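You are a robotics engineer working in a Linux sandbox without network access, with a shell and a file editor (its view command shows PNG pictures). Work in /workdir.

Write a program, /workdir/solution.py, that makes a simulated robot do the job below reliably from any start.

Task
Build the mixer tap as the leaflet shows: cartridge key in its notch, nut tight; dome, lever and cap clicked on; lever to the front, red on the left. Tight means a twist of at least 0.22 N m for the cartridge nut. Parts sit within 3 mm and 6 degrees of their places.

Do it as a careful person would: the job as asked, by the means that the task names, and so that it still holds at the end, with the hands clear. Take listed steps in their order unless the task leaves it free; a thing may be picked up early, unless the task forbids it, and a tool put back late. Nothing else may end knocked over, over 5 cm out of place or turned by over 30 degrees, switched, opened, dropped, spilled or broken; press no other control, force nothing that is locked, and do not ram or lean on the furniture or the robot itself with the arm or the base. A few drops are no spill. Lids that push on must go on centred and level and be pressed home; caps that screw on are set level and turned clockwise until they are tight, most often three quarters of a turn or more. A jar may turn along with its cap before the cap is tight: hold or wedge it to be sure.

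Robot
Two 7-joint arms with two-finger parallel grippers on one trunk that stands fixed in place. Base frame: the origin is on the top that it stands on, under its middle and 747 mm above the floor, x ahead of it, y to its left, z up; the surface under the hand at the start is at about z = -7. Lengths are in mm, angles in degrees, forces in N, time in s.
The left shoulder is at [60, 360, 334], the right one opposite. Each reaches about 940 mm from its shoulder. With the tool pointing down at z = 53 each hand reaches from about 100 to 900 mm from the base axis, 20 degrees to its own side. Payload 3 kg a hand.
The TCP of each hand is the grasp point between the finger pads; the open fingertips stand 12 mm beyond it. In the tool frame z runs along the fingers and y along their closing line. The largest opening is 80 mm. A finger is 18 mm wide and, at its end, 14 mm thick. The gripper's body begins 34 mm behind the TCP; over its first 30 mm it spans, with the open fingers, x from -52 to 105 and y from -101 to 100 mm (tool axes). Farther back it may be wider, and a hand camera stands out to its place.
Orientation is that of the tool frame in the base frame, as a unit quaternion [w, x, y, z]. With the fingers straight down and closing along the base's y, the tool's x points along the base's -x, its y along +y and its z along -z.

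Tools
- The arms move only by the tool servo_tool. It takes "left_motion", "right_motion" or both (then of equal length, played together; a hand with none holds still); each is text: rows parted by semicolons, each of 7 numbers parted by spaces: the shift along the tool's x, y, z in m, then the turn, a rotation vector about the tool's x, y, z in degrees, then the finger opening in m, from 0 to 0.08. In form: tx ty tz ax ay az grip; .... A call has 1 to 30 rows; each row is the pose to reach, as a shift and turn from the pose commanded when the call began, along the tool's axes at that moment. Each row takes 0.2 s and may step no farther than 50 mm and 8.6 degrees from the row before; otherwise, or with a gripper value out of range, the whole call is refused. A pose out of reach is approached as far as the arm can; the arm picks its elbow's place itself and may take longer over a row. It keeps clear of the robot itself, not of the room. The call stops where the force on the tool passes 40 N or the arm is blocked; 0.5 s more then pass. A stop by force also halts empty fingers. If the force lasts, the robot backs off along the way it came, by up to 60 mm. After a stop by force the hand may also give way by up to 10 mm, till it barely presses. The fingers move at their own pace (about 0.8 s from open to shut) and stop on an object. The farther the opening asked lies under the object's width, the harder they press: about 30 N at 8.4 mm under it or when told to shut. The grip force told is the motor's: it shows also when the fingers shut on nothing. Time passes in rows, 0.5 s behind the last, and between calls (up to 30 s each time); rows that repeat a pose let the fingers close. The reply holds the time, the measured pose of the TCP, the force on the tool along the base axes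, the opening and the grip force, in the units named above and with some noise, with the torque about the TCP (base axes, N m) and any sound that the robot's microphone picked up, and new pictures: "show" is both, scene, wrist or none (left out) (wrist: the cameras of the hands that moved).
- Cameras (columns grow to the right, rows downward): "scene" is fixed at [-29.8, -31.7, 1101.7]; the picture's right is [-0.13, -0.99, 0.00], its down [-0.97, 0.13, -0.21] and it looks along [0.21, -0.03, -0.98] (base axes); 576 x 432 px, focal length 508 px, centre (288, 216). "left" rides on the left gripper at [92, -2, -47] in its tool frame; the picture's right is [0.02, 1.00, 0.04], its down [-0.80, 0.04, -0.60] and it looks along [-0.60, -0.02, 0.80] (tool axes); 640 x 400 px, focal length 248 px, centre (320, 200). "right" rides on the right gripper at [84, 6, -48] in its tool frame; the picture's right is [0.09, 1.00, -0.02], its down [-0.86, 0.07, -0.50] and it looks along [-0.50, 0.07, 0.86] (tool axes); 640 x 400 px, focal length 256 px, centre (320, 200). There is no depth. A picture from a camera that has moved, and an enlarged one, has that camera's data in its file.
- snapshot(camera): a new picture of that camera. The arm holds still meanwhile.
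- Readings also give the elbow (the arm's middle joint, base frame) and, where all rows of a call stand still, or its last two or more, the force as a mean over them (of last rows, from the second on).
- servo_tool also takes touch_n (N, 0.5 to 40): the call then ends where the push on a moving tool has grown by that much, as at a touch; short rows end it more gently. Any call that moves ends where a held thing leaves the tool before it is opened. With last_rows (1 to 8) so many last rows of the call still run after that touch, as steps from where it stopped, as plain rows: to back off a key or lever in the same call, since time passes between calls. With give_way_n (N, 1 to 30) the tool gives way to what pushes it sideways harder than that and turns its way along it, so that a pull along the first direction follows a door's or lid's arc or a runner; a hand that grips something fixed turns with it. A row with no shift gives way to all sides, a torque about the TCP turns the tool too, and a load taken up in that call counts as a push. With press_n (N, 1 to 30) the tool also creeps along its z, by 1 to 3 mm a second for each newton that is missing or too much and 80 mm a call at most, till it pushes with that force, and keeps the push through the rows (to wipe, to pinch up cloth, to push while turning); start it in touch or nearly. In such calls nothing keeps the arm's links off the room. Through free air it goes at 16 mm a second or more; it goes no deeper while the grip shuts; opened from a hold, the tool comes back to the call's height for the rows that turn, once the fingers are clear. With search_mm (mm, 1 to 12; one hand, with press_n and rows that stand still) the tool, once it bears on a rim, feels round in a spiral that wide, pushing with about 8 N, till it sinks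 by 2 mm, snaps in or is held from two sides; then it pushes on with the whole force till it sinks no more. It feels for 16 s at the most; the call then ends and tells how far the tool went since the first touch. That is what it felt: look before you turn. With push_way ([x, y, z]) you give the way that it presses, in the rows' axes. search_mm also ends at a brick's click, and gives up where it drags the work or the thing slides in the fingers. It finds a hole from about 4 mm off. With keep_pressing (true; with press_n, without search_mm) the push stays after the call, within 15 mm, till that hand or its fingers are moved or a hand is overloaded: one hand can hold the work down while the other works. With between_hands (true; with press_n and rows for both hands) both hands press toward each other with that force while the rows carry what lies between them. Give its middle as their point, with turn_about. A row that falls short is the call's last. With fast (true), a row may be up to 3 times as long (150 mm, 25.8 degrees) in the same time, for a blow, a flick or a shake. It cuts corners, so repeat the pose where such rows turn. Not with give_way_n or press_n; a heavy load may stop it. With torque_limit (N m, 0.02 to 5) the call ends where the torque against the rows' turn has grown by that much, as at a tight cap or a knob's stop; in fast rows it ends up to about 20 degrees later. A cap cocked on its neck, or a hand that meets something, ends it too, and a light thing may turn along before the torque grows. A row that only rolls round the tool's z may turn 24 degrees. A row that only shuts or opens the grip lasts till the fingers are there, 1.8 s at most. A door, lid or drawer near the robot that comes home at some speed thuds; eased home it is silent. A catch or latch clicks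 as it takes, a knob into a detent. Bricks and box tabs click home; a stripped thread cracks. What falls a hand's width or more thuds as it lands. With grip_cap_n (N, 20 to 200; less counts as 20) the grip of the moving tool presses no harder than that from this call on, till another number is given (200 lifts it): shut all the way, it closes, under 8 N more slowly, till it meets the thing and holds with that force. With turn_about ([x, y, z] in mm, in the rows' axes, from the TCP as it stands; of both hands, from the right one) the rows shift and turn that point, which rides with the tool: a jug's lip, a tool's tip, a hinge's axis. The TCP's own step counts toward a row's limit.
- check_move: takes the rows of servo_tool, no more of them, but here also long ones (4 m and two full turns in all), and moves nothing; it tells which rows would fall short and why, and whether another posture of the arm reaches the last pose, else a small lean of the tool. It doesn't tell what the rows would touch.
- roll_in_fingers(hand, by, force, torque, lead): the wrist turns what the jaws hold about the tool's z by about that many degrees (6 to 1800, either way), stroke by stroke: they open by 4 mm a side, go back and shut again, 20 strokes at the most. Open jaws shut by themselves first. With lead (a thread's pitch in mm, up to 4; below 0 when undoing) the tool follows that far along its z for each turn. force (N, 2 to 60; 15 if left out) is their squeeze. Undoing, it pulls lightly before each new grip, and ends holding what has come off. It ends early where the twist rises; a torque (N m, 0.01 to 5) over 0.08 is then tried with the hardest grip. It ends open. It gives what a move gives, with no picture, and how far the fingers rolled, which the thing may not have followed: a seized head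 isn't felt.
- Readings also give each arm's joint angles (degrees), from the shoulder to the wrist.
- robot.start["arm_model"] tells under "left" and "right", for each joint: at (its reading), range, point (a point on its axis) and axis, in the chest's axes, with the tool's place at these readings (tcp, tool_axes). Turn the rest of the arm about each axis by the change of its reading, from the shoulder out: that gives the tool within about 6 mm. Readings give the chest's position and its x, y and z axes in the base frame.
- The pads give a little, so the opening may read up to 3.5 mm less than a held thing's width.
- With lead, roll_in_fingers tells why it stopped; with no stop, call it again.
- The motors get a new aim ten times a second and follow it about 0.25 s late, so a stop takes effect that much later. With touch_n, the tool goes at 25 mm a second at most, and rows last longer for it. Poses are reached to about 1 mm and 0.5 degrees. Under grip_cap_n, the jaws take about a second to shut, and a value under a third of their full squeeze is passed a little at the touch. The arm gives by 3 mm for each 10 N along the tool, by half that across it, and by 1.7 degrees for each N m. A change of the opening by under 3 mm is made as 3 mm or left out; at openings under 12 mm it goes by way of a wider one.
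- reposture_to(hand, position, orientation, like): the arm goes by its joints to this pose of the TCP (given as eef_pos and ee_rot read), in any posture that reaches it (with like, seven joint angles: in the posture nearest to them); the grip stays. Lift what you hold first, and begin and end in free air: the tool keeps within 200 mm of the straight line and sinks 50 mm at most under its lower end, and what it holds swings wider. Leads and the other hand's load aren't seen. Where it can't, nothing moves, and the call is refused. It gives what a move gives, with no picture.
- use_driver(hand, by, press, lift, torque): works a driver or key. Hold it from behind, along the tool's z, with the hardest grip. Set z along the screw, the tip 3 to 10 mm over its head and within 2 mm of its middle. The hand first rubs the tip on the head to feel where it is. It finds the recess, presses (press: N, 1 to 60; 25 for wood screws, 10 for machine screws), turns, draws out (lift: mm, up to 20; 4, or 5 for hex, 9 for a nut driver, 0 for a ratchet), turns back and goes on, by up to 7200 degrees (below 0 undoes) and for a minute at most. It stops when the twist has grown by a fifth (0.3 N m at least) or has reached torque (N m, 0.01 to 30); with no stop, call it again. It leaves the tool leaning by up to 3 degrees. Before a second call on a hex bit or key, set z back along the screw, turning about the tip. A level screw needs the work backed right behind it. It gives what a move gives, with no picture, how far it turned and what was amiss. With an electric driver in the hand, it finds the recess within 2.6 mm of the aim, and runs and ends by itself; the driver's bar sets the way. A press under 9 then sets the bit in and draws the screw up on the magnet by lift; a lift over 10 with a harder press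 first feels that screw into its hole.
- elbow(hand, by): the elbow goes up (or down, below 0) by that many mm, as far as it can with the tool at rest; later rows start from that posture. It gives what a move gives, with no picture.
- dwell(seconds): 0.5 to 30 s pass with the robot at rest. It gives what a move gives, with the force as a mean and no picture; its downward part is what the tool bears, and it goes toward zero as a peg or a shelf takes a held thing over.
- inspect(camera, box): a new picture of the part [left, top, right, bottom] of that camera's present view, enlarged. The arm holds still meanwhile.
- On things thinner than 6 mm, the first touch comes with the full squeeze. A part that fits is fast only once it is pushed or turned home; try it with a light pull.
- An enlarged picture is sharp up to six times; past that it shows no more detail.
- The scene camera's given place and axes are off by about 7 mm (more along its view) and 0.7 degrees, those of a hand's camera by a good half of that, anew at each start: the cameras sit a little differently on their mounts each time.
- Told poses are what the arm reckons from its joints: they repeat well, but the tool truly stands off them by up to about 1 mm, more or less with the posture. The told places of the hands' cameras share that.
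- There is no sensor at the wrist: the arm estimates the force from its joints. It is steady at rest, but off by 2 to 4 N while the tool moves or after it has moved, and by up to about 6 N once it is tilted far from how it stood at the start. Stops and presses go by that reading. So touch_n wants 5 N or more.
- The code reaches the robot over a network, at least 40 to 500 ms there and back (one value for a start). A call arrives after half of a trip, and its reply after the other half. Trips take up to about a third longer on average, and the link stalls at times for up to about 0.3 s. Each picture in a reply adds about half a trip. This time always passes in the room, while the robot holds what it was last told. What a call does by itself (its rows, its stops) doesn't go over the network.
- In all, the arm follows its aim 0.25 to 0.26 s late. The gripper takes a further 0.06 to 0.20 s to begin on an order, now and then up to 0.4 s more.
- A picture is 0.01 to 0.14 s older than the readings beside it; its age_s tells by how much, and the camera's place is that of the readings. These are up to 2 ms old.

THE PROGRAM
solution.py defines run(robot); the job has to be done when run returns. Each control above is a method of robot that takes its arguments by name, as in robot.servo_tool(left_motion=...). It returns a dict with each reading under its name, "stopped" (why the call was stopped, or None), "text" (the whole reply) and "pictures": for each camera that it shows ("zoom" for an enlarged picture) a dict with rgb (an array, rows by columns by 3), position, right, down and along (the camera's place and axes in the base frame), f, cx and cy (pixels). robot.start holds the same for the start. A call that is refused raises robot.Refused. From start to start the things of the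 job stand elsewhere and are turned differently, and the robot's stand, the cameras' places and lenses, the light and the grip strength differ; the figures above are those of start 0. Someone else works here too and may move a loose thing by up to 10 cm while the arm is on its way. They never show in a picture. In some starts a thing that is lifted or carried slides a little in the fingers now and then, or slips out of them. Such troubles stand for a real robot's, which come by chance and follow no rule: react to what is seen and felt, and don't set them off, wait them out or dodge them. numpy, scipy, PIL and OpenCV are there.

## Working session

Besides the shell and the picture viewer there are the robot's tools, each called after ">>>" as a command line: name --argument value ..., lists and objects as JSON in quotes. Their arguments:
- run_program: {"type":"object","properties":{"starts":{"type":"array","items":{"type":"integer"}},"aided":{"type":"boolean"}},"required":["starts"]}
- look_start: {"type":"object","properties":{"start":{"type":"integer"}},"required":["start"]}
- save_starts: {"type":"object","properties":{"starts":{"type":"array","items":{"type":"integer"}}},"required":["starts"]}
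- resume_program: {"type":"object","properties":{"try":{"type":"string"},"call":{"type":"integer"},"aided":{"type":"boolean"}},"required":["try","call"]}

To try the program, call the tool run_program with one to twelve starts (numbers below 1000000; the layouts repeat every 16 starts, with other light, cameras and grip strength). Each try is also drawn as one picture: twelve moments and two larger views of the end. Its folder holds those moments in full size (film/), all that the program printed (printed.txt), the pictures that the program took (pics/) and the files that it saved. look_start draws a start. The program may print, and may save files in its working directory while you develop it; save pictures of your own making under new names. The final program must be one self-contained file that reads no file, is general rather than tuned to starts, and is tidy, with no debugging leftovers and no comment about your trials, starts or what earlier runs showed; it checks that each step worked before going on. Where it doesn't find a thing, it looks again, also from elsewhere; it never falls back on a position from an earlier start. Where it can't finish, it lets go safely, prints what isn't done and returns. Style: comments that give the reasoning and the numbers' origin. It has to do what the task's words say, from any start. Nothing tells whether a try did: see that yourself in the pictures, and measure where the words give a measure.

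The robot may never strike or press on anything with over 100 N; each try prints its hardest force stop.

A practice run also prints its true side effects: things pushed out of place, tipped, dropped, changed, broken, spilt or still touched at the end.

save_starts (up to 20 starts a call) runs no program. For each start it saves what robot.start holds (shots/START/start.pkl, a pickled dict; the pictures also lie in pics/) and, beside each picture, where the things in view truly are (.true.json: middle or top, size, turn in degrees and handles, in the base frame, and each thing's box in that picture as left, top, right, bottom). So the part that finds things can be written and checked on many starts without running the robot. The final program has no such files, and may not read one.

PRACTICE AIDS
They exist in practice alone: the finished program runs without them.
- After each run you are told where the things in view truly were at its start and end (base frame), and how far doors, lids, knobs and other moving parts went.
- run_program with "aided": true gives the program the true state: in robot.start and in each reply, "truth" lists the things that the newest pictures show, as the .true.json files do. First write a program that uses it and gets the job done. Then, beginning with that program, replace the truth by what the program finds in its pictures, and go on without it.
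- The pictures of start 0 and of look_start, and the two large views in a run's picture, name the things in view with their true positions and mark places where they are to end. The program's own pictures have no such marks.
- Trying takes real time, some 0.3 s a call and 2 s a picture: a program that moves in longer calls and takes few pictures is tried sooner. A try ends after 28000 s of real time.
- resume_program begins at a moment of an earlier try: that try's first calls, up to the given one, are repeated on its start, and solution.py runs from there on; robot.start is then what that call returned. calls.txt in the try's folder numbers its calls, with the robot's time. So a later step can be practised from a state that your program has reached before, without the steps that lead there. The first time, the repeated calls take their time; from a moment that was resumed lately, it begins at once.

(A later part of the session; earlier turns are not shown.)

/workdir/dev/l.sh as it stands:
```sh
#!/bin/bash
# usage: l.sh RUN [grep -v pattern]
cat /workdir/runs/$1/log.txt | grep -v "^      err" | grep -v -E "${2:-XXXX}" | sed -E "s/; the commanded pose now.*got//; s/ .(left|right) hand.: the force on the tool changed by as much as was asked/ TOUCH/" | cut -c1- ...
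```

```bash
cd /workdir && cat src/4_survey.py
```

```text
# --------------------------------------------------------------------------------------------
# Finding things on the top
# --------------------------------------------------------------------------------------------

class Grid:
    """Square cells over all of the top that the hands reach: rows along x, columns along y."""
    corner = np.array([-160.0, -800.0])
    extent = np.array([900.0, 1600.0])

    def __init__(self, cell):
        self.cell = cell
        self.shape = tuple((self.extent / cell).astype(int))
        self.xy = (self.corner + cell * np.indices(self.shape).transpose(1, 2, 0)).astype(np.float32)

    def index(self, points):
        cells = np.round((points[..., :2] - self.corner) / self.cell).astype(int)
        return tuple(np.moveaxis(np.clip(cells, 0, np.array(self.shape) - 1), -1, 0))

    def near(self, pose, radius):
        return np.linalg.norm(self.xy - np.float32(pose[:2, 3]), axis=-1) < radius

    def plan(self, view, image, z):
        """An image of a view, redrawn on the level plane at z."""
        square = np.float32([(0, 0), (1, 0), (0, 1), (1, 1)]) * 40 + view.tool[:2, 3]
        mapping = cv2.getPerspectiveTransform(
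            view.project(np.c_[square, np.full(4, z)]).astype(np.float32),
            ((square - self.corner) / self.cell)[:, ::-1].astype(np.float32))
        return cv2.warpPerspective(image, mapping, self.shape[::-1])

    def stamp(self, points, values=1.0):
        """A filter that averages over these offsets."""
        half = int(abs(points[:, :2]).max() / self.cell) + 2
        kernel = np.zeros((2 * half + 1,) * 2, np.float32)
        np.add.at(kernel, tuple(np.round(points[:, :2] / self.cell + half).astype(int).T), values)
        return kernel / len(points)

    def disc(self, radius):
        return cv2.getStructuringElement(cv2.MORPH_ELLIPSE, (2 * round(radius / self.cell) + 1,) * 2)

    def bar(self, depth, width, yaw):
        half = int(np.hypot(depth, width) / 2 / self.cell)
        cells = np.mgrid[-half:half + 1, -half:half + 1, 0:1][..., 0].transpose(1, 2, 0)
        local = apply(turn(z=-yaw), cells * self.cell)
        return np.all(abs(local) < (depth / 2, width / 2, 1), axis=-1).astype(np.uint8)


FINE, COARSE = Grid(1.25), Grid(2.5)


def likely_spots(view, model, z, allowed, count):
    """Where the view shows the circles and colours of a part's top face, if that lay at z."""
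    directions = grain(*slopes_of(FINE.plan(view, view.image, z)), 1.4 if model.kind == 'spout' else 0.8)
    radii = [radius for radius, height in model.shape.circles[:2] if abs(height) < 2]
    rim = np.vstack([around(model.scale * radius, 0, 240) for radius in radii])
    wanted = doubled(unit(rim[:, 1::-1]))  # the plan's columns run along y
    edges = sum(cv2.filter2D(directions[..., k], -1, FINE.stamp(rim, wanted[:, k])) for k in (0, 1))
    score = edges * FINE.plan(view, view.clear, z) * np.kron(allowed, np.ones((2, 2), bool))
    for name, patch in model.shape.colours:
        patch = model.scale * patch
        plan = FINE.plan(view, view.painted(name), z + patch[0, 2])
        score *= 0.2 + 0.8 * cv2.filter2D(plan, -1, FINE.stamp(patch))
    spots = []
    for _ in range(count):
        row, column = np.unravel_index(score.argmax(), score.shape)
        if score[row, column] > 0.03:
            spots.append(np.r_[FINE.xy[row, column], z])
        cv2.circle(score, (int(column), int(row)), int(model.radius / FINE.cell), 0, -1)
    return spots


def merit_of(views, model, pose):
    """How surely the views show that part there, from 0 to 1."""
    merits = []
    for view in views:
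        points, tangents = model.edges(view, pose)
        colour = model.colour_fit(view, pose, model.shape.colours + model.shape.marks)
        if len(points) > 60 and colour is not None:
            merits.append(agreement(view, points, tangents, np.zeros((1, 3)), 0.3)[0] * colour)
    # Glare or a neighbour may spoil one view, so the best one counts for half.
    return float(max(merits) + np.mean(merits)) / 2 if merits else 0.0


# How high over the top a part's foot usually lies, and at most: the rings wait on stands.
PERCHES = {'body': (0, 0), 'ring': (17, 20), 'stop': (17, 20), 'spout': (10, 35)}


def posed(position, yaw, tip=0.0):
    return placed(turn(z=yaw) @ turn(y=tip), position)


def sightings(views, model, table, allowed):
    """The likeliest places of an upright part in the allowed cells, as (merit, thing)."""
    usual, highest = PERCHES.get(model.kind, (0, 15))
    levels = table + model.height + np.arange(-8, highest + 9, 2.0)
    tips = (13, 0, 7, 18) if model.kind == 'spout' else (0,)  # it rests on its hub and its nose
    slack = (5, 5, 5, 3, 3, 8) if model.kind == 'spout' else (5, 5, 5, 0, 0, 8)
    yaws = range(0, 360, 5 if model.shape.limb else 15) if model.shape.marks else [0]
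    for view in views:
        spots = likely_spots(view, model, table + usual + model.height, allowed, 8)
        roughs = [best_turn([view], model, [posed(spot, yaw, tips[0]) for yaw in yaws])[0]
                  for spot in spots]
        for rough in sorted(roughs, key=lambda pose: merit_of([view], model, pose))[-3:]:
            yaw, rim = heading(rough[:3, 0]), apply(rough, around(model.radius, 0))
            seeing = [other for other in views if other is view or other.covers(rim).all()]
            guesses = [posed(view.on_level(rough[:3, 3], z), yaw, tip)
                       for tip in tips for z in levels]
            pose, _ = match(seeing, model, guesses, (1.5, 1.5, 0), slack, step=1.5, keep=1)
            if model.shape.marks:
                guesses = [posed(pose[:3, 3], yaw + more, tip)
                           for more in range(-16, 17, 2) for tip in tips]
                pose, _ = best_turn(seeing, model, guesses)
                pose, _ = refine(seeing, model, pose, slack, (2.5, 1.5, 1))
            yield merit_of(seeing, model, pose), Thing(model, pose)


LYING = 0.28  # the merit from which a part counts as found lying somewhere


def resting(model, roll):
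    """A part's pose as it lies at that roll on the plane z = 0, with its core over the origin."""
    pose = turn(y=model.shape.rests.get(roll, 0)) @ turn(roll) @ shift(z=model.height / 2)
    return raised(pose, -apply(pose, model.rims)[:, 2].min())


def match_lying(view, model, roll, guesses, span):
    """Like `match`, but also by colour, for a part on its side shows few and confusing edges,
    and by the slant at which it would rest, for the spout looks much the same upside down."""
    def stands_out(pose, shifts):
        patches = (other, model.crest(pose)), (ground, model.halo(pose, view))
        on, off = (sample(image, view.project(points + shifts[:, None])).mean(axis=(1, 2))
                   for image, points in patches)
        return on ** 2 * ramp(off, 0.2, 0.8)

    def settled(start):
        pose, share = refine([view], model, start, (3, 3, model.reach / 50, 3, 3, 4),
                             (2.5, 1.8, 1.2, 0.8, 0.5, 0.4))
        slant = lean(pose @ inverse(resting(model, roll)))
        return pose, share * stands_out(pose, np.zeros((1, 3)))[0] * ramp(slant, 30, 8)

    other, ground, starts = view.painted('other'), view.painted('ground'), []
    shifts = np.mgrid[-span:span + 1:2, -span:span + 1:2, 0:1].reshape(3, -1).T
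    for guess in guesses:
        points, tangents = model.edges(view, guess)
        scores = agreement(view, points[::2], tangents[::2], shifts, 1.2)
        scores *= stands_out(guess, shifts)
        starts.append((scores.max(), shift(*shifts[scores.argmax()]) @ guess))
    starts.sort(key=lambda start: -start[0])
    pose, merit = max((settled(start) for _, start in starts[:6]), key=lambda fit: fit[1])
    if model.kind == 'cap' and not roll:  # its two faces differ by their colours alone
        merit *= 0.5 + max(model.colour_fit(view, guess, model.shape.marks) or 0
                           for guess in turned(pose)[::10])
    return pose, merit


def lying(views, kind, scale, spot):
    """How a part most likely lies near a spot of the ground, as (merit, thing)."""
    def at(roll):
        model = Model(kind, scale, fallen=roll != 0)
        yaws = range(0, 360, 3 if model.shape.limb or roll == 90 else 15)
        guesses = [posed(spot, yaw) @ resting(model, roll) for yaw in yaws]
        poses, merits = zip(*(match_lying(view, model, roll, guesses, 16) for view in views))
        return (max(merits) + np.mean(merits)) / 2, Thing(model, poses[np.argmax(merits)], roll)

    return max(map(at, SHAPES[kind].rests), key=lambda fit: fit[0])


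BOARD = 8.0     # the thickness of the parts' board
FREE = -1000.0  # the height of a cell with nothing on it


def shown_as(views, name, z):
    """The coarse cells at level z that some view shows in that colour."""
    return np.any([COARSE.plan(view, view.painted(name) * view.clear, z) > 0.5 for view in views], axis=0)


def opened(mask, figure):
    """The parts of a mask that a figure fits into."""
    return cv2.morphologyEx(mask.astype(np.uint8), cv2.MORPH_OPEN, figure) > 0


def distance_from(mask):
    return COARSE.cell * cv2.distanceTransform((~mask).astype(np.uint8), cv2.DIST_L2, 5)


def robot_heights():
    """The robot's own post and arm bases over the coarse cells, measured in its pictures."""
    x, y = COARSE.xy[..., 0], abs(COARSE.xy[..., 1])
    return np.max([12 * ((abs(x - 50) < 112) & (abs(y - 360) < 96)),
                   45 * (np.hypot(x, y) < 58),
                   107 * ((x < 74) & (y < 28)),
                   400 * ((x < 25) & (y < 25)),
                   400 * (np.hypot(np.maximum(x - 60, 0), y - 360) < 72)], axis=0)


def wall_heights(views, table):
    """The leaflet, and all beyond the top's far edge: wide areas where no view shows green.
    They are taken to rise from their near edge as the leaflet does, by a good 70 degrees, and
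    on to a height that no hand crosses, for there may be a wall."""
    wood = opened(shown_as(views, 'warm', table + BOARD), COARSE.disc(30))
    covered = ~shown_as(views, 'green', table) & ~wood & (COARSE.xy[..., 0] > 360)
    wide = np.any([opened(covered, COARSE.bar(70, 220, yaw)) for yaw in range(-32, 33, 8)], axis=0)
    return np.minimum(np.cumsum(wide, axis=0) * COARSE.cell * np.tan(np.radians(72)), 500)


def board_cells(views, table):
    """Where the parts' wooden board lies."""
    wood = opened(shown_as(views, 'warm', table + BOARD), COARSE.disc(3))
    wood = ~opened(~wood, COARSE.disc(10))
    return wood & (distance_from(opened(wood, COARSE.disc(45))) < 25)


def ground_heights(views, table, walls, known):
    """The z of all but the tap and its parts, which cover the `known` cells. Whatever covers
    the top and is not the board is taken to be as high as a carton."""
    board, robot = board_cells(views, table), robot_heights()
    apart_from_all = distance_from(known | board | (walls > 0) | (robot > 0)) > 45
    others = opened(~shown_as(views, 'green', table) & apart_from_all & (COARSE.xy[..., 0] > 200),
                    COARSE.disc(10))
    layers = (robot, 0), (walls, table), ((BOARD - 3) * board, table), (80 * others, table)
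    return np.max([np.where(layer > 0, layer + foot, FREE) for layer, foot in layers], axis=0)


def stray_spots(views, model, table, allowed):
    """Where something of a part's size lies with bare ground round it, in the allowed cells."""
    name = 'green' if model.kind == 'nut' else 'ground'  # brass has the colour of wood
    disc, ring = COARSE.disc(model.radius), COARSE.stamp(around(1.5 * model.radius + 6, 0, 48))
    score = np.zeros(COARSE.shape, np.float32)
    for view in views:
        bare, covered = (COARSE.plan(view, share * view.clear, table + model.height / 2)
                         for share in (view.painted(name), 1 - view.painted(name)))
        score = np.maximum(score, cv2.filter2D(covered, -1, disc / disc.sum())
                           * ramp(cv2.filter2D(bare, -1, ring), 0.35, 0.9))
    # What is wider than any part is a carton; what is wider than the board lies beyond the top.
    covered, board = ~shown_as(views, 'green', table), opened(board_cells(views, table), COARSE.disc(60))
    wide = opened(covered & ~board, COARSE.disc(32)) | opened(covered, COARSE.disc(120))
    score *= allowed & (distance_from(wide) > 5) & (robot_heights() == 0)
    for _ in range(4):
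        row, column = np.unravel_index(score.argmax(), score.shape)
        if score[row, column] > 0.12:
            yield np.r_[COARSE.xy[row, column], table]
        cv2.circle(score, (int(column), int(row)), int(60 / COARSE.cell), 0, -1)


@dataclass(eq=False)
class Thing:
    model: Model
    pose: np.ndarray
    roll: int = 0  # 0 if it is upright, else how it has fallen over (see Shape.rests)

    @property
    def kind(self):
        return self.model.kind

    @property
    def core(self):
        """The pose of the middle of its round core."""
        return self.pose @ shift(z=-self.model.height / 2)

    def top(self, span=0.0):
        """The z of the top of its round core, outside of a circle that wide."""
        if self.roll:
            return apply(self.pose, self.model.hull)[:, 2].max()
        tops = [top for _, outer, _, top in self.model.shape.solids if outer > span / 2]
        return self.pose[2, 3] + self.model.scale * max(tops)

    def ball(self, margin, core=False):
        """The middle and the radius of a ball round it, or round its round core alone."""
        model = self.model
        more = 0 if core else (model.reach - model.radius) / 2
        return apply(self.pose, (more, 0, -model.height / 3)), max(model.radius, model.height * 0.75) + more + margin

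    def hides(self, eye, points):
        return self.model.hides(self.pose, eye, points)

    def heights(self, core=True):
        """The z of its upper side over the coarse cells."""
        model, result = self.model, np.full(COARSE.shape, FREE, np.float32)
        if self.kind == 'base':  # 100 x 149 mm, with a low screwed tab at either end
            x, y = np.moveaxis(abs((COARSE.xy - self.pose[:2, 3]) @ self.pose[:2, :2]), -1, 0)
            result[(x < 13) & (y < 94)] = self.pose[2, 3] - 24
            result[(x < 50 * model.scale) & (y < 74.5 * model.scale)] = self.pose[2, 3] + 1
            return result
        up = turn(self.roll)[2, :3]
        discs = [(middle + radius * up, radius) for middle, radius in model.shape.limb
                 if not model.round_only]
        discs += [((0, outer * up[1], z), outer) for _, outer, *ends in model.shape.solids
                  for z in (ends if self.roll else ends[1:]) if core]
        for top, radius in discs:
            middle = shift(*model.world(self.pose, top))
            inside = COARSE.near(middle, radius * model.scale)
            result[inside] = np.maximum(result[inside], middle[2, 3])
        return result


def under(things):
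    """The coarse cells that these things cover."""
    return np.any([thing.heights() > FREE for thing in things], axis=0)


def box_points(x, y, z, spacing):
    """Points on the faces of a box that spans these ranges."""
    axes = [np.linspace(*span, int(abs(span[1] - span[0]) / spacing) + 2) for span in (x, y, z)]
    points = np.stack(np.meshgrid(*axes), -1).reshape(-1, 3)
    return points[np.any((points == points.min(0)) | (points == points.max(0)), axis=1)]


def finger_points(opening):
    """Both fingers in the tool frame: 18 x 14 mm at their rounded ends, bent outward above."""
    half = opening / 2
    one = np.vstack([box_points((-7, 7), (half, half + 14), (TIP - 1, TIP), 4),
                     box_points((-9, 9), (half, half + 14), (-6, TIP - 2), 4),
                     box_points((-10, 10), (half + 10, half + 23), (-22, -20), 6),
                     box_points((-11, 11), (half + 12, half + 32), (-34, -32), 6)])
    return np.vstack([one, one * (1, -1, 1)])


def hand_points(mount):
    """The rest of a hand in the tool frame, as measured in the other hand's pictures: its beam,
    the box on one side, the camera on its strut on the other, and the wrist."""
    strut = between((25, 0, -93), apply(mount, (0, 0, -13)))
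    return np.vstack([box_points((-22, 22), (-101, 101), (-100, -34), 9),
                      box_points((-52, -22), (-17, 17), (-83, -43), 8),
                      apply(mount, box_points((-14, 14), (-14, 14), (-27, 0), 8)),
                      strut + (0, 6, 6), strut + (0, -6, 6),
                      *(around(radius, z, 24) for radius, z in
                        ((46, -105), (60, -150), (65, -210), (65, -270)))])


class Terrain:
    """The heights of everything that a hand has to keep clear of."""

    def __init__(self, layers, floor):
        self.heights = np.max(layers, axis=0, initial=floor).astype(np.float32)
        self.grown = {}

    def overlap(self, points, margin):
        """How deep points lie in what stands within a margin round them."""
        if margin not in self.grown:
            self.grown[margin] = cv2.dilate(self.heights, COARSE.disc(margin))
        return float(np.max(self.grown[margin][COARSE.index(points)] - points[:, 2]))

    def hides(self, eye, points):
        way = points[:, None] + (eye - points)[:, None] * np.linspace(0.02, 0.9, 50)[:, None]
        return np.any(self.heights[COARSE.index(way)] > way[..., 2], axis=1)

    def room(self, pose, fingers, hand):
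        """The room round a hand in steps from 0, where it would collide, to 5. A step is 2.5 mm
        at the fingers and twice that at the rest of the hand, whose shape is known less well."""
        fingers, hand = apply(pose, fingers), apply(pose, hand)
        for step in range(5):
            if self.overlap(fingers, 2.5 * step) > -1 or self.overlap(hand, 5 * step) > -3 * step:
                return step
        return 5
```

```bash
cd /workdir && cat src/6_bench.py
```

```text
# --------------------------------------------------------------------------------------------
# The bench: what stands where, and how the hands get about on it
# --------------------------------------------------------------------------------------------

# How much a sighting counts. Plain metal circles are easily seen on other parts, too.
TRUST = dict(cartridge=2.0, stop=2.0, cap=2.0, ring=2.0, lever=1.7, spout=1.15, nut=1.0, dome=1.0)
LOOKOUTS = [(290, 170, 500), (330, 330, 480), (230, 150, 470)]  # the left camera's; used in turn
TWISTS = (-100, 0, 100)  # the wrist's turns from which the body is measured
REST_POSTURE = [-47, -31, -20, 137, -10, 72, 10]  # the elbow leans a little against the next swing
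ROOM_COST = [np.inf, 70, 30, 12, 4, 0]  # by Terrain.room, in units of one degree of tilt
HEADROOM = 85.0  # over the top; no loose thing but the leaflet stands as high


def effort(arm, pose, fingers, terrain, lift):
    """How hard it is to get down to a pose from `lift` over it; infinite if it can't be done."""
    strain = max(arm.strain(raised(pose, z)) for z in (0, lift / 2, lift))
    if strain > 1.25:
        return np.inf
    return 40 * strain ** 2 + 120 * ramp(strain, 0.95, 1.1) + ROOM_COST[terrain.room(pose, fingers, arm.hand)]


@dataclass
class Way:
    """One of the ways to do something: the poses that an arm has to get to, one after another."""
    cost: float
    arm: Arm
    poses: list

    @property
    def begun(self):
        return apart(self.arm.pose, self.poses[0]) < 16

    def resembles(self, other, within):
        return (self.arm is other.arm and len(self.poses) >= len(other.poses)
                and all(apart(a, b) < within for a, b in zip(self.poses, other.poses)))


class Bench:
    def __init__(self, robot):
        self.arms = [Arm(robot, 'left'), Arm(robot, 'right')]
        self.table, self.scale = -5.0, 0.98  # first guesses, until the body has been measured
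        self.ground = np.maximum(robot_heights(), 300 * (COARSE.xy[..., 0] > 400))
        self.body = self.base = None
        self.loose, self.fitted = [], []
        self.suspect = set()  # the kinds of parts that may have fallen over
        self.mistaken = []  # sightings that a close look did not bear out
        self.sought = []    # where stray parts were taken to be; other spots get their turn, too
        self.refused = []   # ways that an arm can't go
        self.unlucky = []   # ways that ended in trouble
        self.chosen = None  # the way last chosen
        self.rims = {}      # the middle of the body's rim as each arm reckons it, by TWISTS
        self.lookouts = itertools.cycle(LOOKOUTS)

    def model(self, kind, **options):
        return Model(kind, self.scale, **options)

    def things(self):
        return [thing for thing in (self.base, self.body, *self.loose, *self.fitted) if thing]

    def terrain(self, coreless=(), without=(), also=()):
        things = [thing for thing in (*self.things(), *also) if thing not in without]
        layers = [self.ground] + [thing.heights(thing not in coreless) for thing in things]
        return Terrain(layers, self.table - 3)  # fingertips may come right down to the top

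    def top(self):
        """The z of the top of the tap as it stands."""
        return max(thing.top() for thing in (self.body, *self.fitted))

    def trued(self, arm, pose):
        """A pose at the tap, corrected for this arm's own small errors."""
        rim = [np.interp(arm.twist(pose), TWISTS, values) for values in self.rims[arm].T]
        return shift(*rim - self.body.pose[:3, 3]) @ pose

    # ---- Getting about

    def routes(self, arm, target):
        """Ways to a spot over a target that keep hand and load well off everything, best first."""
        terrain = self.terrain()
        points = np.vstack([arm.hand, finger_points(max(arm.width, arm.opening)), *arm.load])
        routes = []
        for turning, front in itertools.product(((0, 1), (0.5, 1), (0, 0.5)), (420, 380, 330)):
            poses, needs = arm.arc(arm.aim, target, turning, front), []
            for pose in poses:
                at = apply(pose, points)
                lift = max(terrain.overlap(at, 15) + 15, self.table + HEADROOM - at[:, 2].min(), 0)
                while lift < 250 and arm.posture(raised(pose, lift))[1] < 12:
                    lift += 15  # a wrist that turns while it is straight may flip over
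                needs.append(pose[2, 3] + lift)
            needs = maximum_filter1d(needs, 3)
            heights = np.minimum(np.maximum.accumulate(needs),
                                 np.maximum.accumulate(needs[::-1])[::-1])
            poses = [raised(pose, z - pose[2, 3]) for pose, z in zip(poses, heights)]
            strain = max(map(arm.strain, poses))
            routes.append((heights.mean() + 0.3 * len(poses) + 40 * strain ** 2, poses))
        return [poses for _, poses in sorted(routes, key=lambda route: route[0])]

    def open_route(self, arm, poses):
        """A route to the first of some poses from which the arm gets on to the rest, or None."""
        onward = [pose for a, b in zip(poses, poses[1:]) for pose in arm.arc(a, b, spacing=5)[1:]]
        for route in self.routes(arm, poses[0])[:2 if onward else 6]:
            stride = len(route) // max(27 - len(onward), 4) + 1  # a call takes 30 rows
            if arm.reaches([*route[:-1:stride], route[-1], poses[0], *onward]):
                return route
        return None

    def easiest(self, ways, what):
        """The cheapest way that its arm says it can go."""
        def cost(way):
            return way.cost + 20 * sum(way.resembles(other, 25) for other in self.unlucky)

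        for way in sorted((way for way in ways if way.cost < np.inf), key=cost):
            if any(way.resembles(other, 4) for other in self.refused):
                continue
            arm, self.chosen = way.arm, way
            for other in self.arms:
                if other is not arm:
                    self.park(other)
            if self.open_route(arm, way.poses):
                return way
            # It may only be the arm's present posture that is in the way.
            if not (arm.load or way.begun) and self.park(arm) and self.open_route(arm, way.poses):
                return way
            self.refused.append(way)
        self.refused.clear()  # they get another chance at the next try
        raise Trouble(f'no hand gets at the {what}')

    def travel(self, arm, target):
        route = self.open_route(arm, [target])
        if not route:
            arm.untangle()
            route = self.open_route(arm, [target])
        if not route:
            raise Trouble(f'the {arm.side} hand finds no way')
        route = [route[0], *route]  # the arm cuts corners, so it waits a row once it has risen
        for stage in np.array_split(route, len(route) // 9 + 1):
            arm.move(*stage, pace=30)
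            arm.centre_elbow()
        # Under the headroom the hand feels its way: something may have been put there meanwhile.
        safe = raised(target, max(self.table + HEADROOM + TIP - target[2, 3], 0))
        if apart(arm.aim, safe) > 0.01:
            arm.move(safe, pace=30)
        if apart(safe, target) > 0.01:
            arm.move(target, pace=5, touch_n=10)

    def park(self, arm):
        """Takes an arm out of the way. Returns whether it had to move."""
        rest = shift(200, 735 * arm.sign, 400) @ turn(z=70 * arm.sign) @ DOWN
        if gap(arm.pose, rest) < 20:
            return False
        self.travel(arm, rest)
        if abs(arm.joints - REST_POSTURE).max() > 25:
            arm.take_posture(rest, REST_POSTURE)
        return True

    def freshen(self):
        """Gives an arm whose elbow has crept far round a new start."""
        for arm in self.arms:
            if abs(arm.joints[2]) > 50:
                self.park(arm)

    # ---- Looking about

    def go_aloft(self):
        """Brings both cameras high over the top, looking straight down."""
        x, y, z = next(self.lookouts)
        for arm in sorted(self.arms, key=lambda arm: arm.sign * arm.pose[1, 3]):
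            if arm.pose[2, 3] < 370 or arm.sign * arm.pose[1, 3] < 100:
                self.travel(arm, shift(420, 300 * arm.sign, 400) @ DOWN)
        for arm in self.arms:
            arm.opening = NARROW
            tool = DOWN @ turn(y=35) @ shift(*-arm.mount[:3, 3])
            self.travel(arm, shift(x, y * arm.sign, z) @ tool)

    def overviews(self):
        views = [arm.overview() for arm in self.arms]
        for arm, view in zip(self.arms, views):
            arm.palette = view.palette = Palette(view)
        return views

    def survey(self, views, wanted, astray=None):
        """Looks for the wanted kinds of parts, and maps all else that stands about. The kind
        that has gone astray is also looked for upside down and on its side."""
        walls = wall_heights(views, self.table)
        allowed = (walls == 0) & (robot_heights() < 20)
        if not self.rims:
            self.find_tap(views, allowed)
        allowed &= distance_from(self.body.heights() > FREE) > 12
        found, wanted, self.loose = [], list(wanted), []
        for kind in dict.fromkeys(wanted):
            found += [(TRUST[kind] * merit, thing) for merit, thing in
                      sightings(views, self.model(kind), self.table, allowed & self.untried(kind))]
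        for merit, thing in sorted(found, key=lambda sighting: -sighting[0]):
            taken = any(gap(thing.pose, other.pose) < 0.8 * (thing.model.radius + other.model.radius)
                        for other in self.loose)
            if merit > 0.25 and thing.kind in wanted and not taken:
                wanted.remove(thing.kind)
                self.loose.append(thing)
        if astray and SHAPES[astray].rests:
            self.seek(views, astray, allowed & self.untried(astray))
        self.ground = ground_heights(views, self.table, walls, under(self.things()))
        for thing in self.loose:  # a single view tells heights poorly
            if not thing.roll:
                floor = self.below(thing.pose[:3, 3])[2]
                thing.pose[2, 3] = max(thing.pose[2, 3], floor + thing.model.height)

    def below(self, point):
        """The spot of the top or the board under a point."""
        return np.r_[point[:2], self.table + BOARD * (self.ground[COARSE.index(point)] > FREE)]

    def untried(self, kind):
        """A spot is given up only once two close looks have failed on it."""
        return sum(COARSE.near(thing.core, 16) for thing in self.mistaken if thing.kind == kind) < 2

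    def seek(self, views, kind, allowed):
        """Weighs a part's upright sighting against whatever else lies about unexplained."""
        def best(spot):
            seeing = [view for view in views if view.shows(spot)] or views
            return lying(seeing, kind, self.scale, self.below(spot))

        self.suspect.add(kind)
        sighted = [thing for thing in self.loose if thing.kind == kind]
        self.loose = [thing for thing in self.loose if thing.kind != kind]
        allowed = allowed & (distance_from(under(self.things())) > 5)
        found = [best(spot) for spot in stray_spots(views, self.model(kind), self.table, allowed)]
        for thing in sighted:  # it may lean on something, so it needn't fit well
            merit, other = best(thing.core[:3, 3])
            found.append((max(merit + 0.05, LYING), other if other.roll and merit > LYING else thing))
        found = [(merit - 0.1 * sum(gap(thing.core, spot) < 25 for spot in self.sought), thing)
                 for merit, thing in found if merit >= LYING]
        if found:
            self.loose.append(max(found, key=lambda fit: fit[0])[1])
            self.sought.append(self.loose[-1].core)

    def find_tap(self, views, allowed):
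        model, base = self.model('body'), self.model('base')
        merit, body = max(sightings(views, model, self.table, allowed),
                          key=lambda sighting: sighting[0], default=(0, None))
        if merit < 0.15:
            raise Trouble("the tap's body is not in sight")
        foot = raised(body.pose, base.height - model.height)[:3, 3]
        guess, _ = best_turn(views, base, turned(shift(*foot), 90))
        guess, _ = refine(views, base, guess, (2, 2, 2, 0, 0, 5), (4, 3, 2))
        self.base, self.body = Thing(base, guess), body
        self.table = body.pose[2, 3] - model.height

    def rim_ways(self, arm, twist):
        """Ways to look at the body's rim. An arm that stands near it has to lean its hand."""
        middle = self.body.pose[:3, 3]
        terrain, fingers = self.terrain(), finger_points(WIDE)
        for tilt, height in itertools.product((0, -10, 10, -20, 20), range(45, 200, 15)):
            pose = (shift(*middle) @ turn(z=arm.bearing(middle)) @ shift(z=height) @ turn(y=tilt)
                    @ turn(z=arm.sign * (twist - 45)) @ DOWN)
            yield Way(2 * effort(arm, pose, fingers, terrain, 0) + abs(tilt) + height / 3, arm, [pose])

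    def measure_tap(self, arm):
        """The body's rim and notch as this arm reckons them, from three sides."""
        views, arm.opening = [], WIDE
        for twist in TWISTS:
            self.travel(arm, *self.easiest(self.rim_ways(arm, twist), 'tap').poses)
            views.append(arm.look(raised(self.body.pose, -8)[:3, 3], 32))
        if not self.rims:
            self.scale = self.measure_scale(views)
        model = self.model('body', round_only=True)
        pose, share = match(views, model, [self.body.pose], (4, 4, 6), (5, 5, 5, 0, 0, 0))
        if share < 0.4:
            raise Trouble("the tap's rim does not show clearly")
        self.rims[arm] = np.array([refine([view], model, pose, (2, 2, 0, 0, 0, 0))[0][:3, 3]
                                   for view in views])
        model, base = self.model('body'), self.model('base')
        pose, _ = best_turn(views, model, turned(pose))
        self.body = Thing(model, refine(views, model, pose, (1, 1, 1, 0, 0, 10))[0])
        self.table = pose[2, 3] - model.height
        self.base = Thing(base, placed(self.base.pose, (*pose[:2, 3], self.table + base.height)))

    def measure_scale(self, views):
        def fit(scale, guess, span):
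            model = Model('body', scale, round_only=True)
            return match(views, model, [guess], span, (5, 5, 5, 0, 0, 0), keep=1)

        rough = {scale: fit(scale, self.body.pose, (4, 4, 6)) for scale in np.arange(0.9, 1.07, 0.015)}
        scale = max(rough, key=lambda scale: rough[scale][1])
        scales = scale + np.linspace(-0.024, 0.024, 17)
        shares = np.array([fit(other, rough[scale][0], (0, 0, 0))[1] for other in scales])
        return float(np.average(scales, weights=ramp(shares, shares.max() - 0.1, shares.max())))

    def locate(self, view, thing):
        """Measures a loose part closely. Returns whether it was found."""
        upright = not thing.roll and self.locate_upright(view, thing)
        if thing.kind in self.suspect and thing.model.shape.rests and thing in self.loose:
            bar = match_lying(view, thing.model, 0, [thing.pose], 0)[1] if upright else 0
            merit, found = lying([view], thing.kind, self.scale, self.below(thing.core[:3, 3]))
            if merit > max(bar, LYING) and (found.roll or not upright):
                thing.model, thing.pose, thing.roll = found.model, found.pose, found.roll
                return thing.roll != 0 or self.locate_upright(view, thing)
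        return upright

    def locate_upright(self, view, thing):
        screens = [Terrain([other.heights() for other in self.things() if other is not thing], FREE)]
        model, core = (self.model(thing.kind, screens=screens, round_only=only) for only in (False, True))

        def fit(middle, tilts, span, tilt=5):
            guesses = [middle @ turn(y=y) @ turn(x) for x in tilts for y in tilts]
            return match([view], core, guesses, span, (*span, tilt, tilt, 0), 1 + span[0] / 20, 8)

        def fits():
            """The likelier places come first; one view can hardly tell a small part's height."""
            position, yaw = thing.pose[:3, 3], heading(thing.pose[:3, 0])
            if position[2] < self.table + model.height + 4 and thing.kind != 'spout':
                yield fit(posed((*position[:2], self.table + model.height), yaw), [0], (8, 8, 0.5), 1)
            yield fit(thing.pose, (-4, 0, 4), (5, 5, 7))
            upright = posed(position, yaw, 10 * (thing.kind == 'spout'))
            yield fit(upright, [0], (16, 16, 22))
            yield fit(upright, range(-16, 17, 4), (5, 5, 7))

        pose, bar = None, SEEN
        for found, share in fits():
            if share > bar and found[2, 3] > self.table + model.height - 3:
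                pose, bar = found, share + 0.08
            if bar > 0.78:
                break
        if pose is None:
            return False
        # Colour only settles doubtful cases, for chrome takes on that of its neighbours.
        if bar < 0.68 and (model.colour_fit(view, pose, model.shape.colours[:1]) or 0) < 0.33:
            return False
        if model.shape.marks:
            pose, _ = best_turn([view], model, turned(pose))
            tilt = 2 if model.shape.limb else 0.5
            pose, _ = refine([view], model, pose, (0.5, 0.5, 0.5, tilt, tilt, 20))
        thing.pose = pose
        return True
```

```bash
cd /workdir && sed -n 288,395p src/7_job.py; W=150 dev/l.sh 056_start173 "^ #|   view|LOWER|HOLD|FIND" | tail -n 48
```

```text
        arm.move(shift(*20 * up) @ arm.pose, pace=4)  # off its stand
        if not self.grips(plan):
            arm.go(start, pace=3, touch_n=6)
            raise Trouble(f'the {step.name} slipped')
        if self.pending:
            self.fitted.pop()
        self.loose = [other for other in self.loose if other is not thing]
        self.hold(plan)
        if plan.passable:
            self.hand_over(step)

    def close_in(self, plan, offset):
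        """Feels its way to the planned grip from that far off it, and shuts the fingers."""
        step, arm, pose = plan.step, plan.arm, plan.thing.pose @ plan.grip
        arm.set_opening(self.scale * step.width + PLAY)
        arm.move(shift(*offset) @ pose, pace=5, touch_n=8)
        if arm.go(pose, pace=3, touch_n=8) and apart(arm.pose, pose) > 4:
            raise Trouble(f'the fingers met something on their way to the {step.name}')
        arm.set_opening(0)
        plan.grip = inverse(plan.thing.pose) @ arm.pose
        if not self.grips(plan):
            raise Trouble(f'the {step.name} is not between the fingers')

    def hold(self, plan):
        self.held = plan
        plan.arm.load, plan.arm.clicked = [apply(inverse(plan.grip), plan.thing.model.hull)], False

    def grips(self, plan):
        """Whether the opening is the part's width, less what the pads give."""
        return -4 < plan.arm.width - self.scale * plan.step.width < 1.5

    def check_hold(self, plan):
        """Measures how a part sits in the fingers: they centre it, but it may slide or pivot
        between them. Returns how far it has moved."""
        arm, thing, before = plan.arm, plan.thing, inverse(plan.grip)
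        if not self.grips(plan):
            raise Trouble(f'the {plan.step.name} slipped')
        thing.pose = arm.pose @ before
        view = arm.look(*thing.ball(10, core=True))
        centred = shift(y=-before[1, 3]) @ before
        guesses = [arm.pose @ turn(y=tip) @ centred for tip in range(-30, 31, 3)]
        pose, share = match([view], thing.model, guesses, (7, 0.8, 8), (4, 0.5, 4, 1, 8, 2),
                            keep=6, axes=arm.pose[:3, :3])
        if share < SEEN:
            raise Trouble(f'the {plan.step.name} does not sit well in the fingers')
        thing.pose, plan.grip = pose, inverse(pose) @ arm.pose
        return apart(before, inverse(plan.grip))

    def resting_places(self, plan):
        """Ways to set the held part down on the bare top, where either hand will get at it."""
        arm, thing = plan.arm, plan.thing
        terrain = self.terrain(also=[self.seated(step) for step in self.to_do])
        fingers, room = finger_points(WIDE), distance_from(terrain.heights > self.table)
        for x, y, yaw in itertools.product(range(250, 500, 40), range(-440, 441, 40), range(0, 360, 45)):
            pose = posed((x, y, self.table), yaw) @ resting(thing.model, thing.roll)
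            free = room[COARSE.index(apply(pose, thing.model.hull))].min()
            if free > 25:
                end = pose @ plan.grip
                cost = effort(arm, end, fingers, terrain, 110) + max(110 - free, 0)
                cost += 0.03 * (gap(arm.pose, end) + abs(y) + abs(arm.twist(end) - arm.twist(arm.pose)))
                yield Way(cost, arm, [raised(end, 45), end])

    def set_down(self):
        """Sets the held part down on a free spot, and returns it."""
        plan, arm = self.held, self.held.arm
        over, end = self.easiest(self.resting_places(plan), 'table').poses
        self.travel(arm, over)
        now = replace(plan)
        with contextlib.suppress(Trouble):  # it has to go down however it sits in the fingers
            self.check_hold(now)
        # Where it has pivoted, the hand levels it as far as it can without meeting the top.
        level = end @ inverse(plan.grip) @ now.grip
        ends = [blend(level, end, part) for part in np.linspace(0, 1, 5)]
        end = max(ends, key=lambda pose: min(apply(pose, arm.hand)[:, 2].min(), self.table + 5))
        plan.grip = now.grip @ inverse(level) @ end
        arm.move(raised(end, 40), pace=5, touch_n=10)
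        arm.push(raised(end, -6), 8, pace=2.5)
        lowest = apply(arm.pose @ inverse(now.grip), plan.thing.model.hull)[:, 2].min()
        if lowest > self.table + 15:
            self.ground[COARSE.near(end, 50)] = lowest
            raise Trouble(f'something lies where the {plan.step.name} was to go')
        self.let_go(self.loose)
        return plan.thing

    def let_go(self, things):
        """Opens and lifts the hand; its part now counts among those things."""
        plan, arm = self.held, self.held.arm
        plan.thing.pose = arm.pose @ inverse(plan.grip)
        things.append(plan.thing)
        self.held, arm.load = None, []
        arm.set_opening(max(arm.width, self.scale * plan.step.width) + PLAY)
        top = self.top() if things is self.fitted else plan.thing.top()
        arm.go(raised(arm.aim, top + 30 - arm.aim[2, 3]), pace=8)
        self.fast = arm.clicked and plan.step.clicks

    def free_hands(self):
        """After a trouble: sets down what is held, and opens and lifts the hands."""
        if self.held:
            plan, arm = self.held, self.held.arm
            if arm.flipped:
                arm.untangle()
            arm.set_opening(0)  # fingers that have lost their part may not have shut yet
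            at_tap = gap(arm.pose, self.body.pose) < 20
            holds_tap = at_tap and not self.grips(plan) and arm.pose[2, 3] < self.top() + TIP
            for _ in range(3):
                if self.held and arm.width > 3 and not holds_tap:
                    with contextlib.suppress(*self.troubles):
                        self.set_down()
STATE 2 call 776
LOCATE ring v49 [292.7 226.4 12.7|y0.0 l0.0] -> [293.4 225.0 16.9|y0.5 l24.0] 0.96 True
LOCATE ring v50 [293.4 225.0 16.9|y0.5 l24.0] -> [293.8 225.2 17.0|y2.0 l24.1] 0.93 True
PLAN left 0 [296.2 223.5 23.5|y-57.6 l24.1] rel [0.0 0.0 7.2|y-59.1 l0.0] 
GAUGE ring v52 [-0.6  0.1  0.2] l1.9 y0.0 0.78
STATE 3 call 819
LOCATE cartridge v53 [354.1 -20.9 26.7|y-143.5 l0.0] -> [353.1 -21.0 27.0|y-145.2 l0.1] 0.9 True
PLAN right 0 [353.1 -21.0 40.5|y-32.0 l0.1] rel [0.0 0.0 13.4|y113.2 l0.0] 
TROUBLE the right hand was held up (stopped in row 9 (right hand): the held thing left the tool)
LYING cartridge [54, 55] [355.  -8.] 0:0.51 0:0.48 90:0.24 90:0.30
LYING cartridge [54, 55] [198.  60.] 0:0.07 0:0.00 90:0.14 90:0.00
LYING cartridge [54] [622. 648.] 0:0.03 90:0.12
LYING cartridge [54, 55] [ 185. -118.] 0:0.02 0:0.00 90:0.01 90:0.02
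LYING cartridge [54, 55] [355.  -1.] 0:0.52 0:0.48 90:0.26 90:0.28
LYING cartridge [56] [354.  -1.] 0:0.88 0:0.92 90:0.13
LOCATE cartridge v56 [355.3 -0.9 26.7|y-137.1 l0.0] -> [354.3 -0.7 27.1|y-137.7 l0.1] 0.9 True
PLAN right 12 [354.3 -0.6 40.5|y-17.0 l0.1] rel [0.0 0.0 13.4|y120.7 l0.0] 
JIGGLE cartridge 0.8 H 5.5 [0.62 0.28]
GAUGE cartridge v58 [0.4 0.1 0.9] l1.2 y0.0 0.9
STATE 4 call 906
LYING nut [59] [ 445. -393.] 0:0.87 0:0.88 180:0.24
LOCATE nut v59 [444.6 -392.2 13.9|y-0.0 l0.0] -> [445.2 -392.6 11.2|y-0.0 l0.2] 0.87 True
PLAN right 12 [445.2 -392.6 9.7|y43.0 l0.2] rel [0.0 0.0 -1.5|y43.0 l0.0] 
GAUGE nut v61 [ 0.  -0.5  4.7] l0.2 y0.0 0.9
SCREW True
GAUGE nut v62 [-0.4 -0.1  0.4] l0.5 y-0.0 0.92
CENTRED right 13
STATE 5 call 968
LOCATE stop v63 [268.4 242.8 18.3|y-0.0 l0.0] -> [268.8 242.5 20.0|y0.0 l0.5] 0.96 True
PLAN right 0 [268.8 242.5 25.6|y178.0 l0.5] rel [0.0 0.0 5.6|y178.0 l0.0] 
GAUGE stop v65 [ 0.3 -0.1  0.6] l0.3 y-0.0 0.89
STATE 6 call 995
LOCATE dome v66 [270.1 -45.3 20.4|y20.6 l0.0] -> [269.7 -45.4 20.3|y20.6 l0.4] 0.82 True
PLAN right 0 [269.6 -45.4 13.6|y163.0 l0.4] rel [0.0 0.0 -6.8|y142.5 l0.0] 
GAUGE dome v68 [0.8 0.1 2. ] l0.3 y0.0 0.85
PRESS True
GAUGE dome v69 [0.4 0.1 1. ] l0.3 y-0.0 0.88
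STATE 7 call 1032
LOCATE lever v70 [364.6 -273.3 21.9|y140.0 l0.0] -> [366.8 -272.0 20.4|y141.4 l0.0] 0.74 True
PLAN left 0 [366.8 -271.9 11.2|y163.0 l0.0] rel [0.0 0.0 -9.2|y21.7 l0.0] 
JIGGLE lever 0.8 H 58.0 [ 0.51 -0.21]
GAUGE lever v72 [ 0.6 -0.3  1.8] l0.4 y-1.1 0.71
PRESS True
GAUGE lever v73 [ 0.7 -0.2  0.6] l0.5 y-0.5 0.72
STATE 8 call 1084
LOCATE cap v74 [180.1 -130.4 6.7|y62.0 l0.0] -> [181.8 -130.7 6.5|y63.3 l0.0] 0.85 True
PLAN left 0 [181.8 -130.7 11.3|y148.0 l0.0] rel [0.0 0.0 4.8|y84.7 l0.0] 
GAUGE cap v77 [ 0.3 -0.2  0.1] l1.1 y1.1 0.66
```

View /workdir/runs/056_start173/film.png

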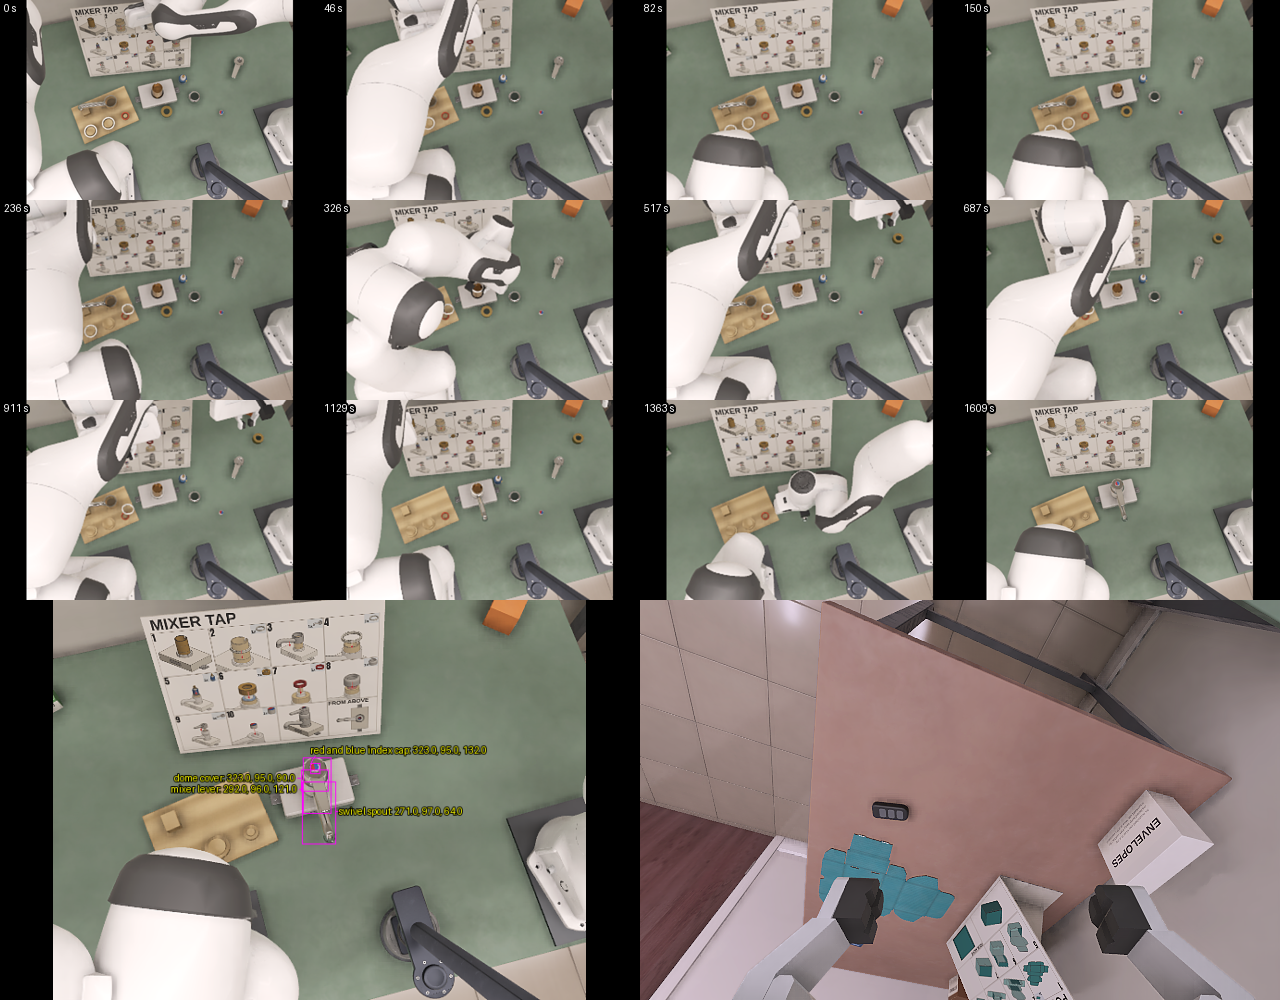

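```bash
cd /workdir && grep -n "something lies" runs/056_start173/log.txt | head; n=$(grep -n "something lies" runs/056_start173/log.txt | head -1 | cut -d: -f1); sed -n "$((n-12)),$((n+30))p" runs/056_start173/log.txt | grep -v "err\|check_move" | cut -c1-260
```

```text
639:TROUBLE something lies where the cartridge nut was to go
 #471 s r 11  [449.7,-400.2,95.2] w44.7 F[-2,1,0] T[-0.07,-0.05,-0.03] q[-3,5,-3,158,1,18,70] 
 #472 s r 1  [449.9,-400.8,91.3] w44.7 F[-2,0,1] T[-0.04,-0.09,0.03] q[-3,5,-3,157,1,17,70] 
 #473 s r 8 {'touch_n': 10} [450.1,-400.1,55.2] w44.7 F[-1,0,1] T[0.1,0.0,-0.05] q[-3,13,-2,156,3,11,69] 
   view 24 check_hold
HOLD nut v24 [ 0.  -0.3  0.4] [ 0.  -0.1 -0. ] 0.81 w 44.7
 #475 s r 1 {'touch_n': 10} [450.1,-400.0,49.9] w44.7 F[-1,-1,1] T[0.12,-0.06,-0.03] q[-3,14,-2,156,3,10,69] 
 #476 s r 19 {'touch_n': 8} [450.4,-400.0,32.6] w6.4 F[0,0,1] T[0.14,0.02,-0.08] q[-4,18,-1,155,4,7,68] stopped in row 8 (right hand): the held thing left the tool; the commanded pose is now the measured one
TROUBLE something lies where the cartridge nut was to go
 #477 s r 3  [450.3,-399.9,32.8] w0.0 F[0,0,1] T[0.11,0.02,-0.1] q[-4,18,-1,155,4,7,68] 
 #478 s r 3  [450.3,-399.9,32.7] w53.7 F[-1,0,1] T[0.13,0.0,-0.1] q[-4,18,-1,155,4,7,68] 
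 #479 s r 4  [450.3,-400.0,63.8] w53.7 F[-2,1,0] T[-0.12,-0.2,-0.07] q[-3,11,-3,157,3,12,69] 
 #480 s r 3  [450.6,-400.1,63.9] w53.7 F[-2,1,0] T[-0.12,-0.18,-0.07] q[-3,11,-3,157,3,12,69] 
 #481 s r 6  [449.7,-400.1,108.6] w53.7 F[-1,0,-1] T[0.01,-0.08,-0.12] q[-2,2,-4,158,0,20,71] 
 #483 s r 7  [420.3,-370.2,206.0] w53.7 F[-1,0,0] T[0.06,-0.1,-0.09] q[0,-21,-2,162,-1,39,72] 
 #484 s r 7  [420.7,-332.9,319.1] w53.7 F[-1,-1,-2] T[0.12,-0.07,-0.06] q[7,-33,-3,152,-1,60,52] 
 #485 s r 6  [420.1,-299.6,400.1] w53.7 F[0,0,0] T[0.13,0.02,-0.05] q[18,-35,-7,142,-4,73,13] 
 #486 s r 1  [420.1,-299.9,400.0] w53.7 F[0,0,0] T[0.13,0.01,-0.04] q[18,-35,-7,142,-4,73,14] 
 #488 s l 10  [351.8,598.4,403.9] w13.6 F[1,2,0] T[-0.14,0.24,0.05] q[-42,-26,2,133,2,83,8] 
 #489 s l 9  [409.4,362.6,408.7] w13.6 F[1,1,0] T[-0.03,0.13,0.06] q[-26,-24,18,128,12,98,11] 
 #490 s l 8  [329.2,178.7,412.6] w13.6 F[1,1,-1] T[0.05,0.27,-0.2] q[-13,-25,31,127,21,110,13] 
 #491 reposture_to l 1 {'hand': 'left', 'position': [329.1054172098714, 178.7367352263409, 412.1869737666684], 'orientation': [-0.300768819309133, 4.346532929289894e-05, 0.9536970406555474, -0.00026473950688652646], 'like': [18.6, -25.4, 0.0, 127.0, 20.9, 109.
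 #492 s l 1  [329.2,178.4,412.4] w13.6 F[2,-1,1] T[0.16,0.21,-0.03] q[16,-22,7,128,16,106,22] 
```

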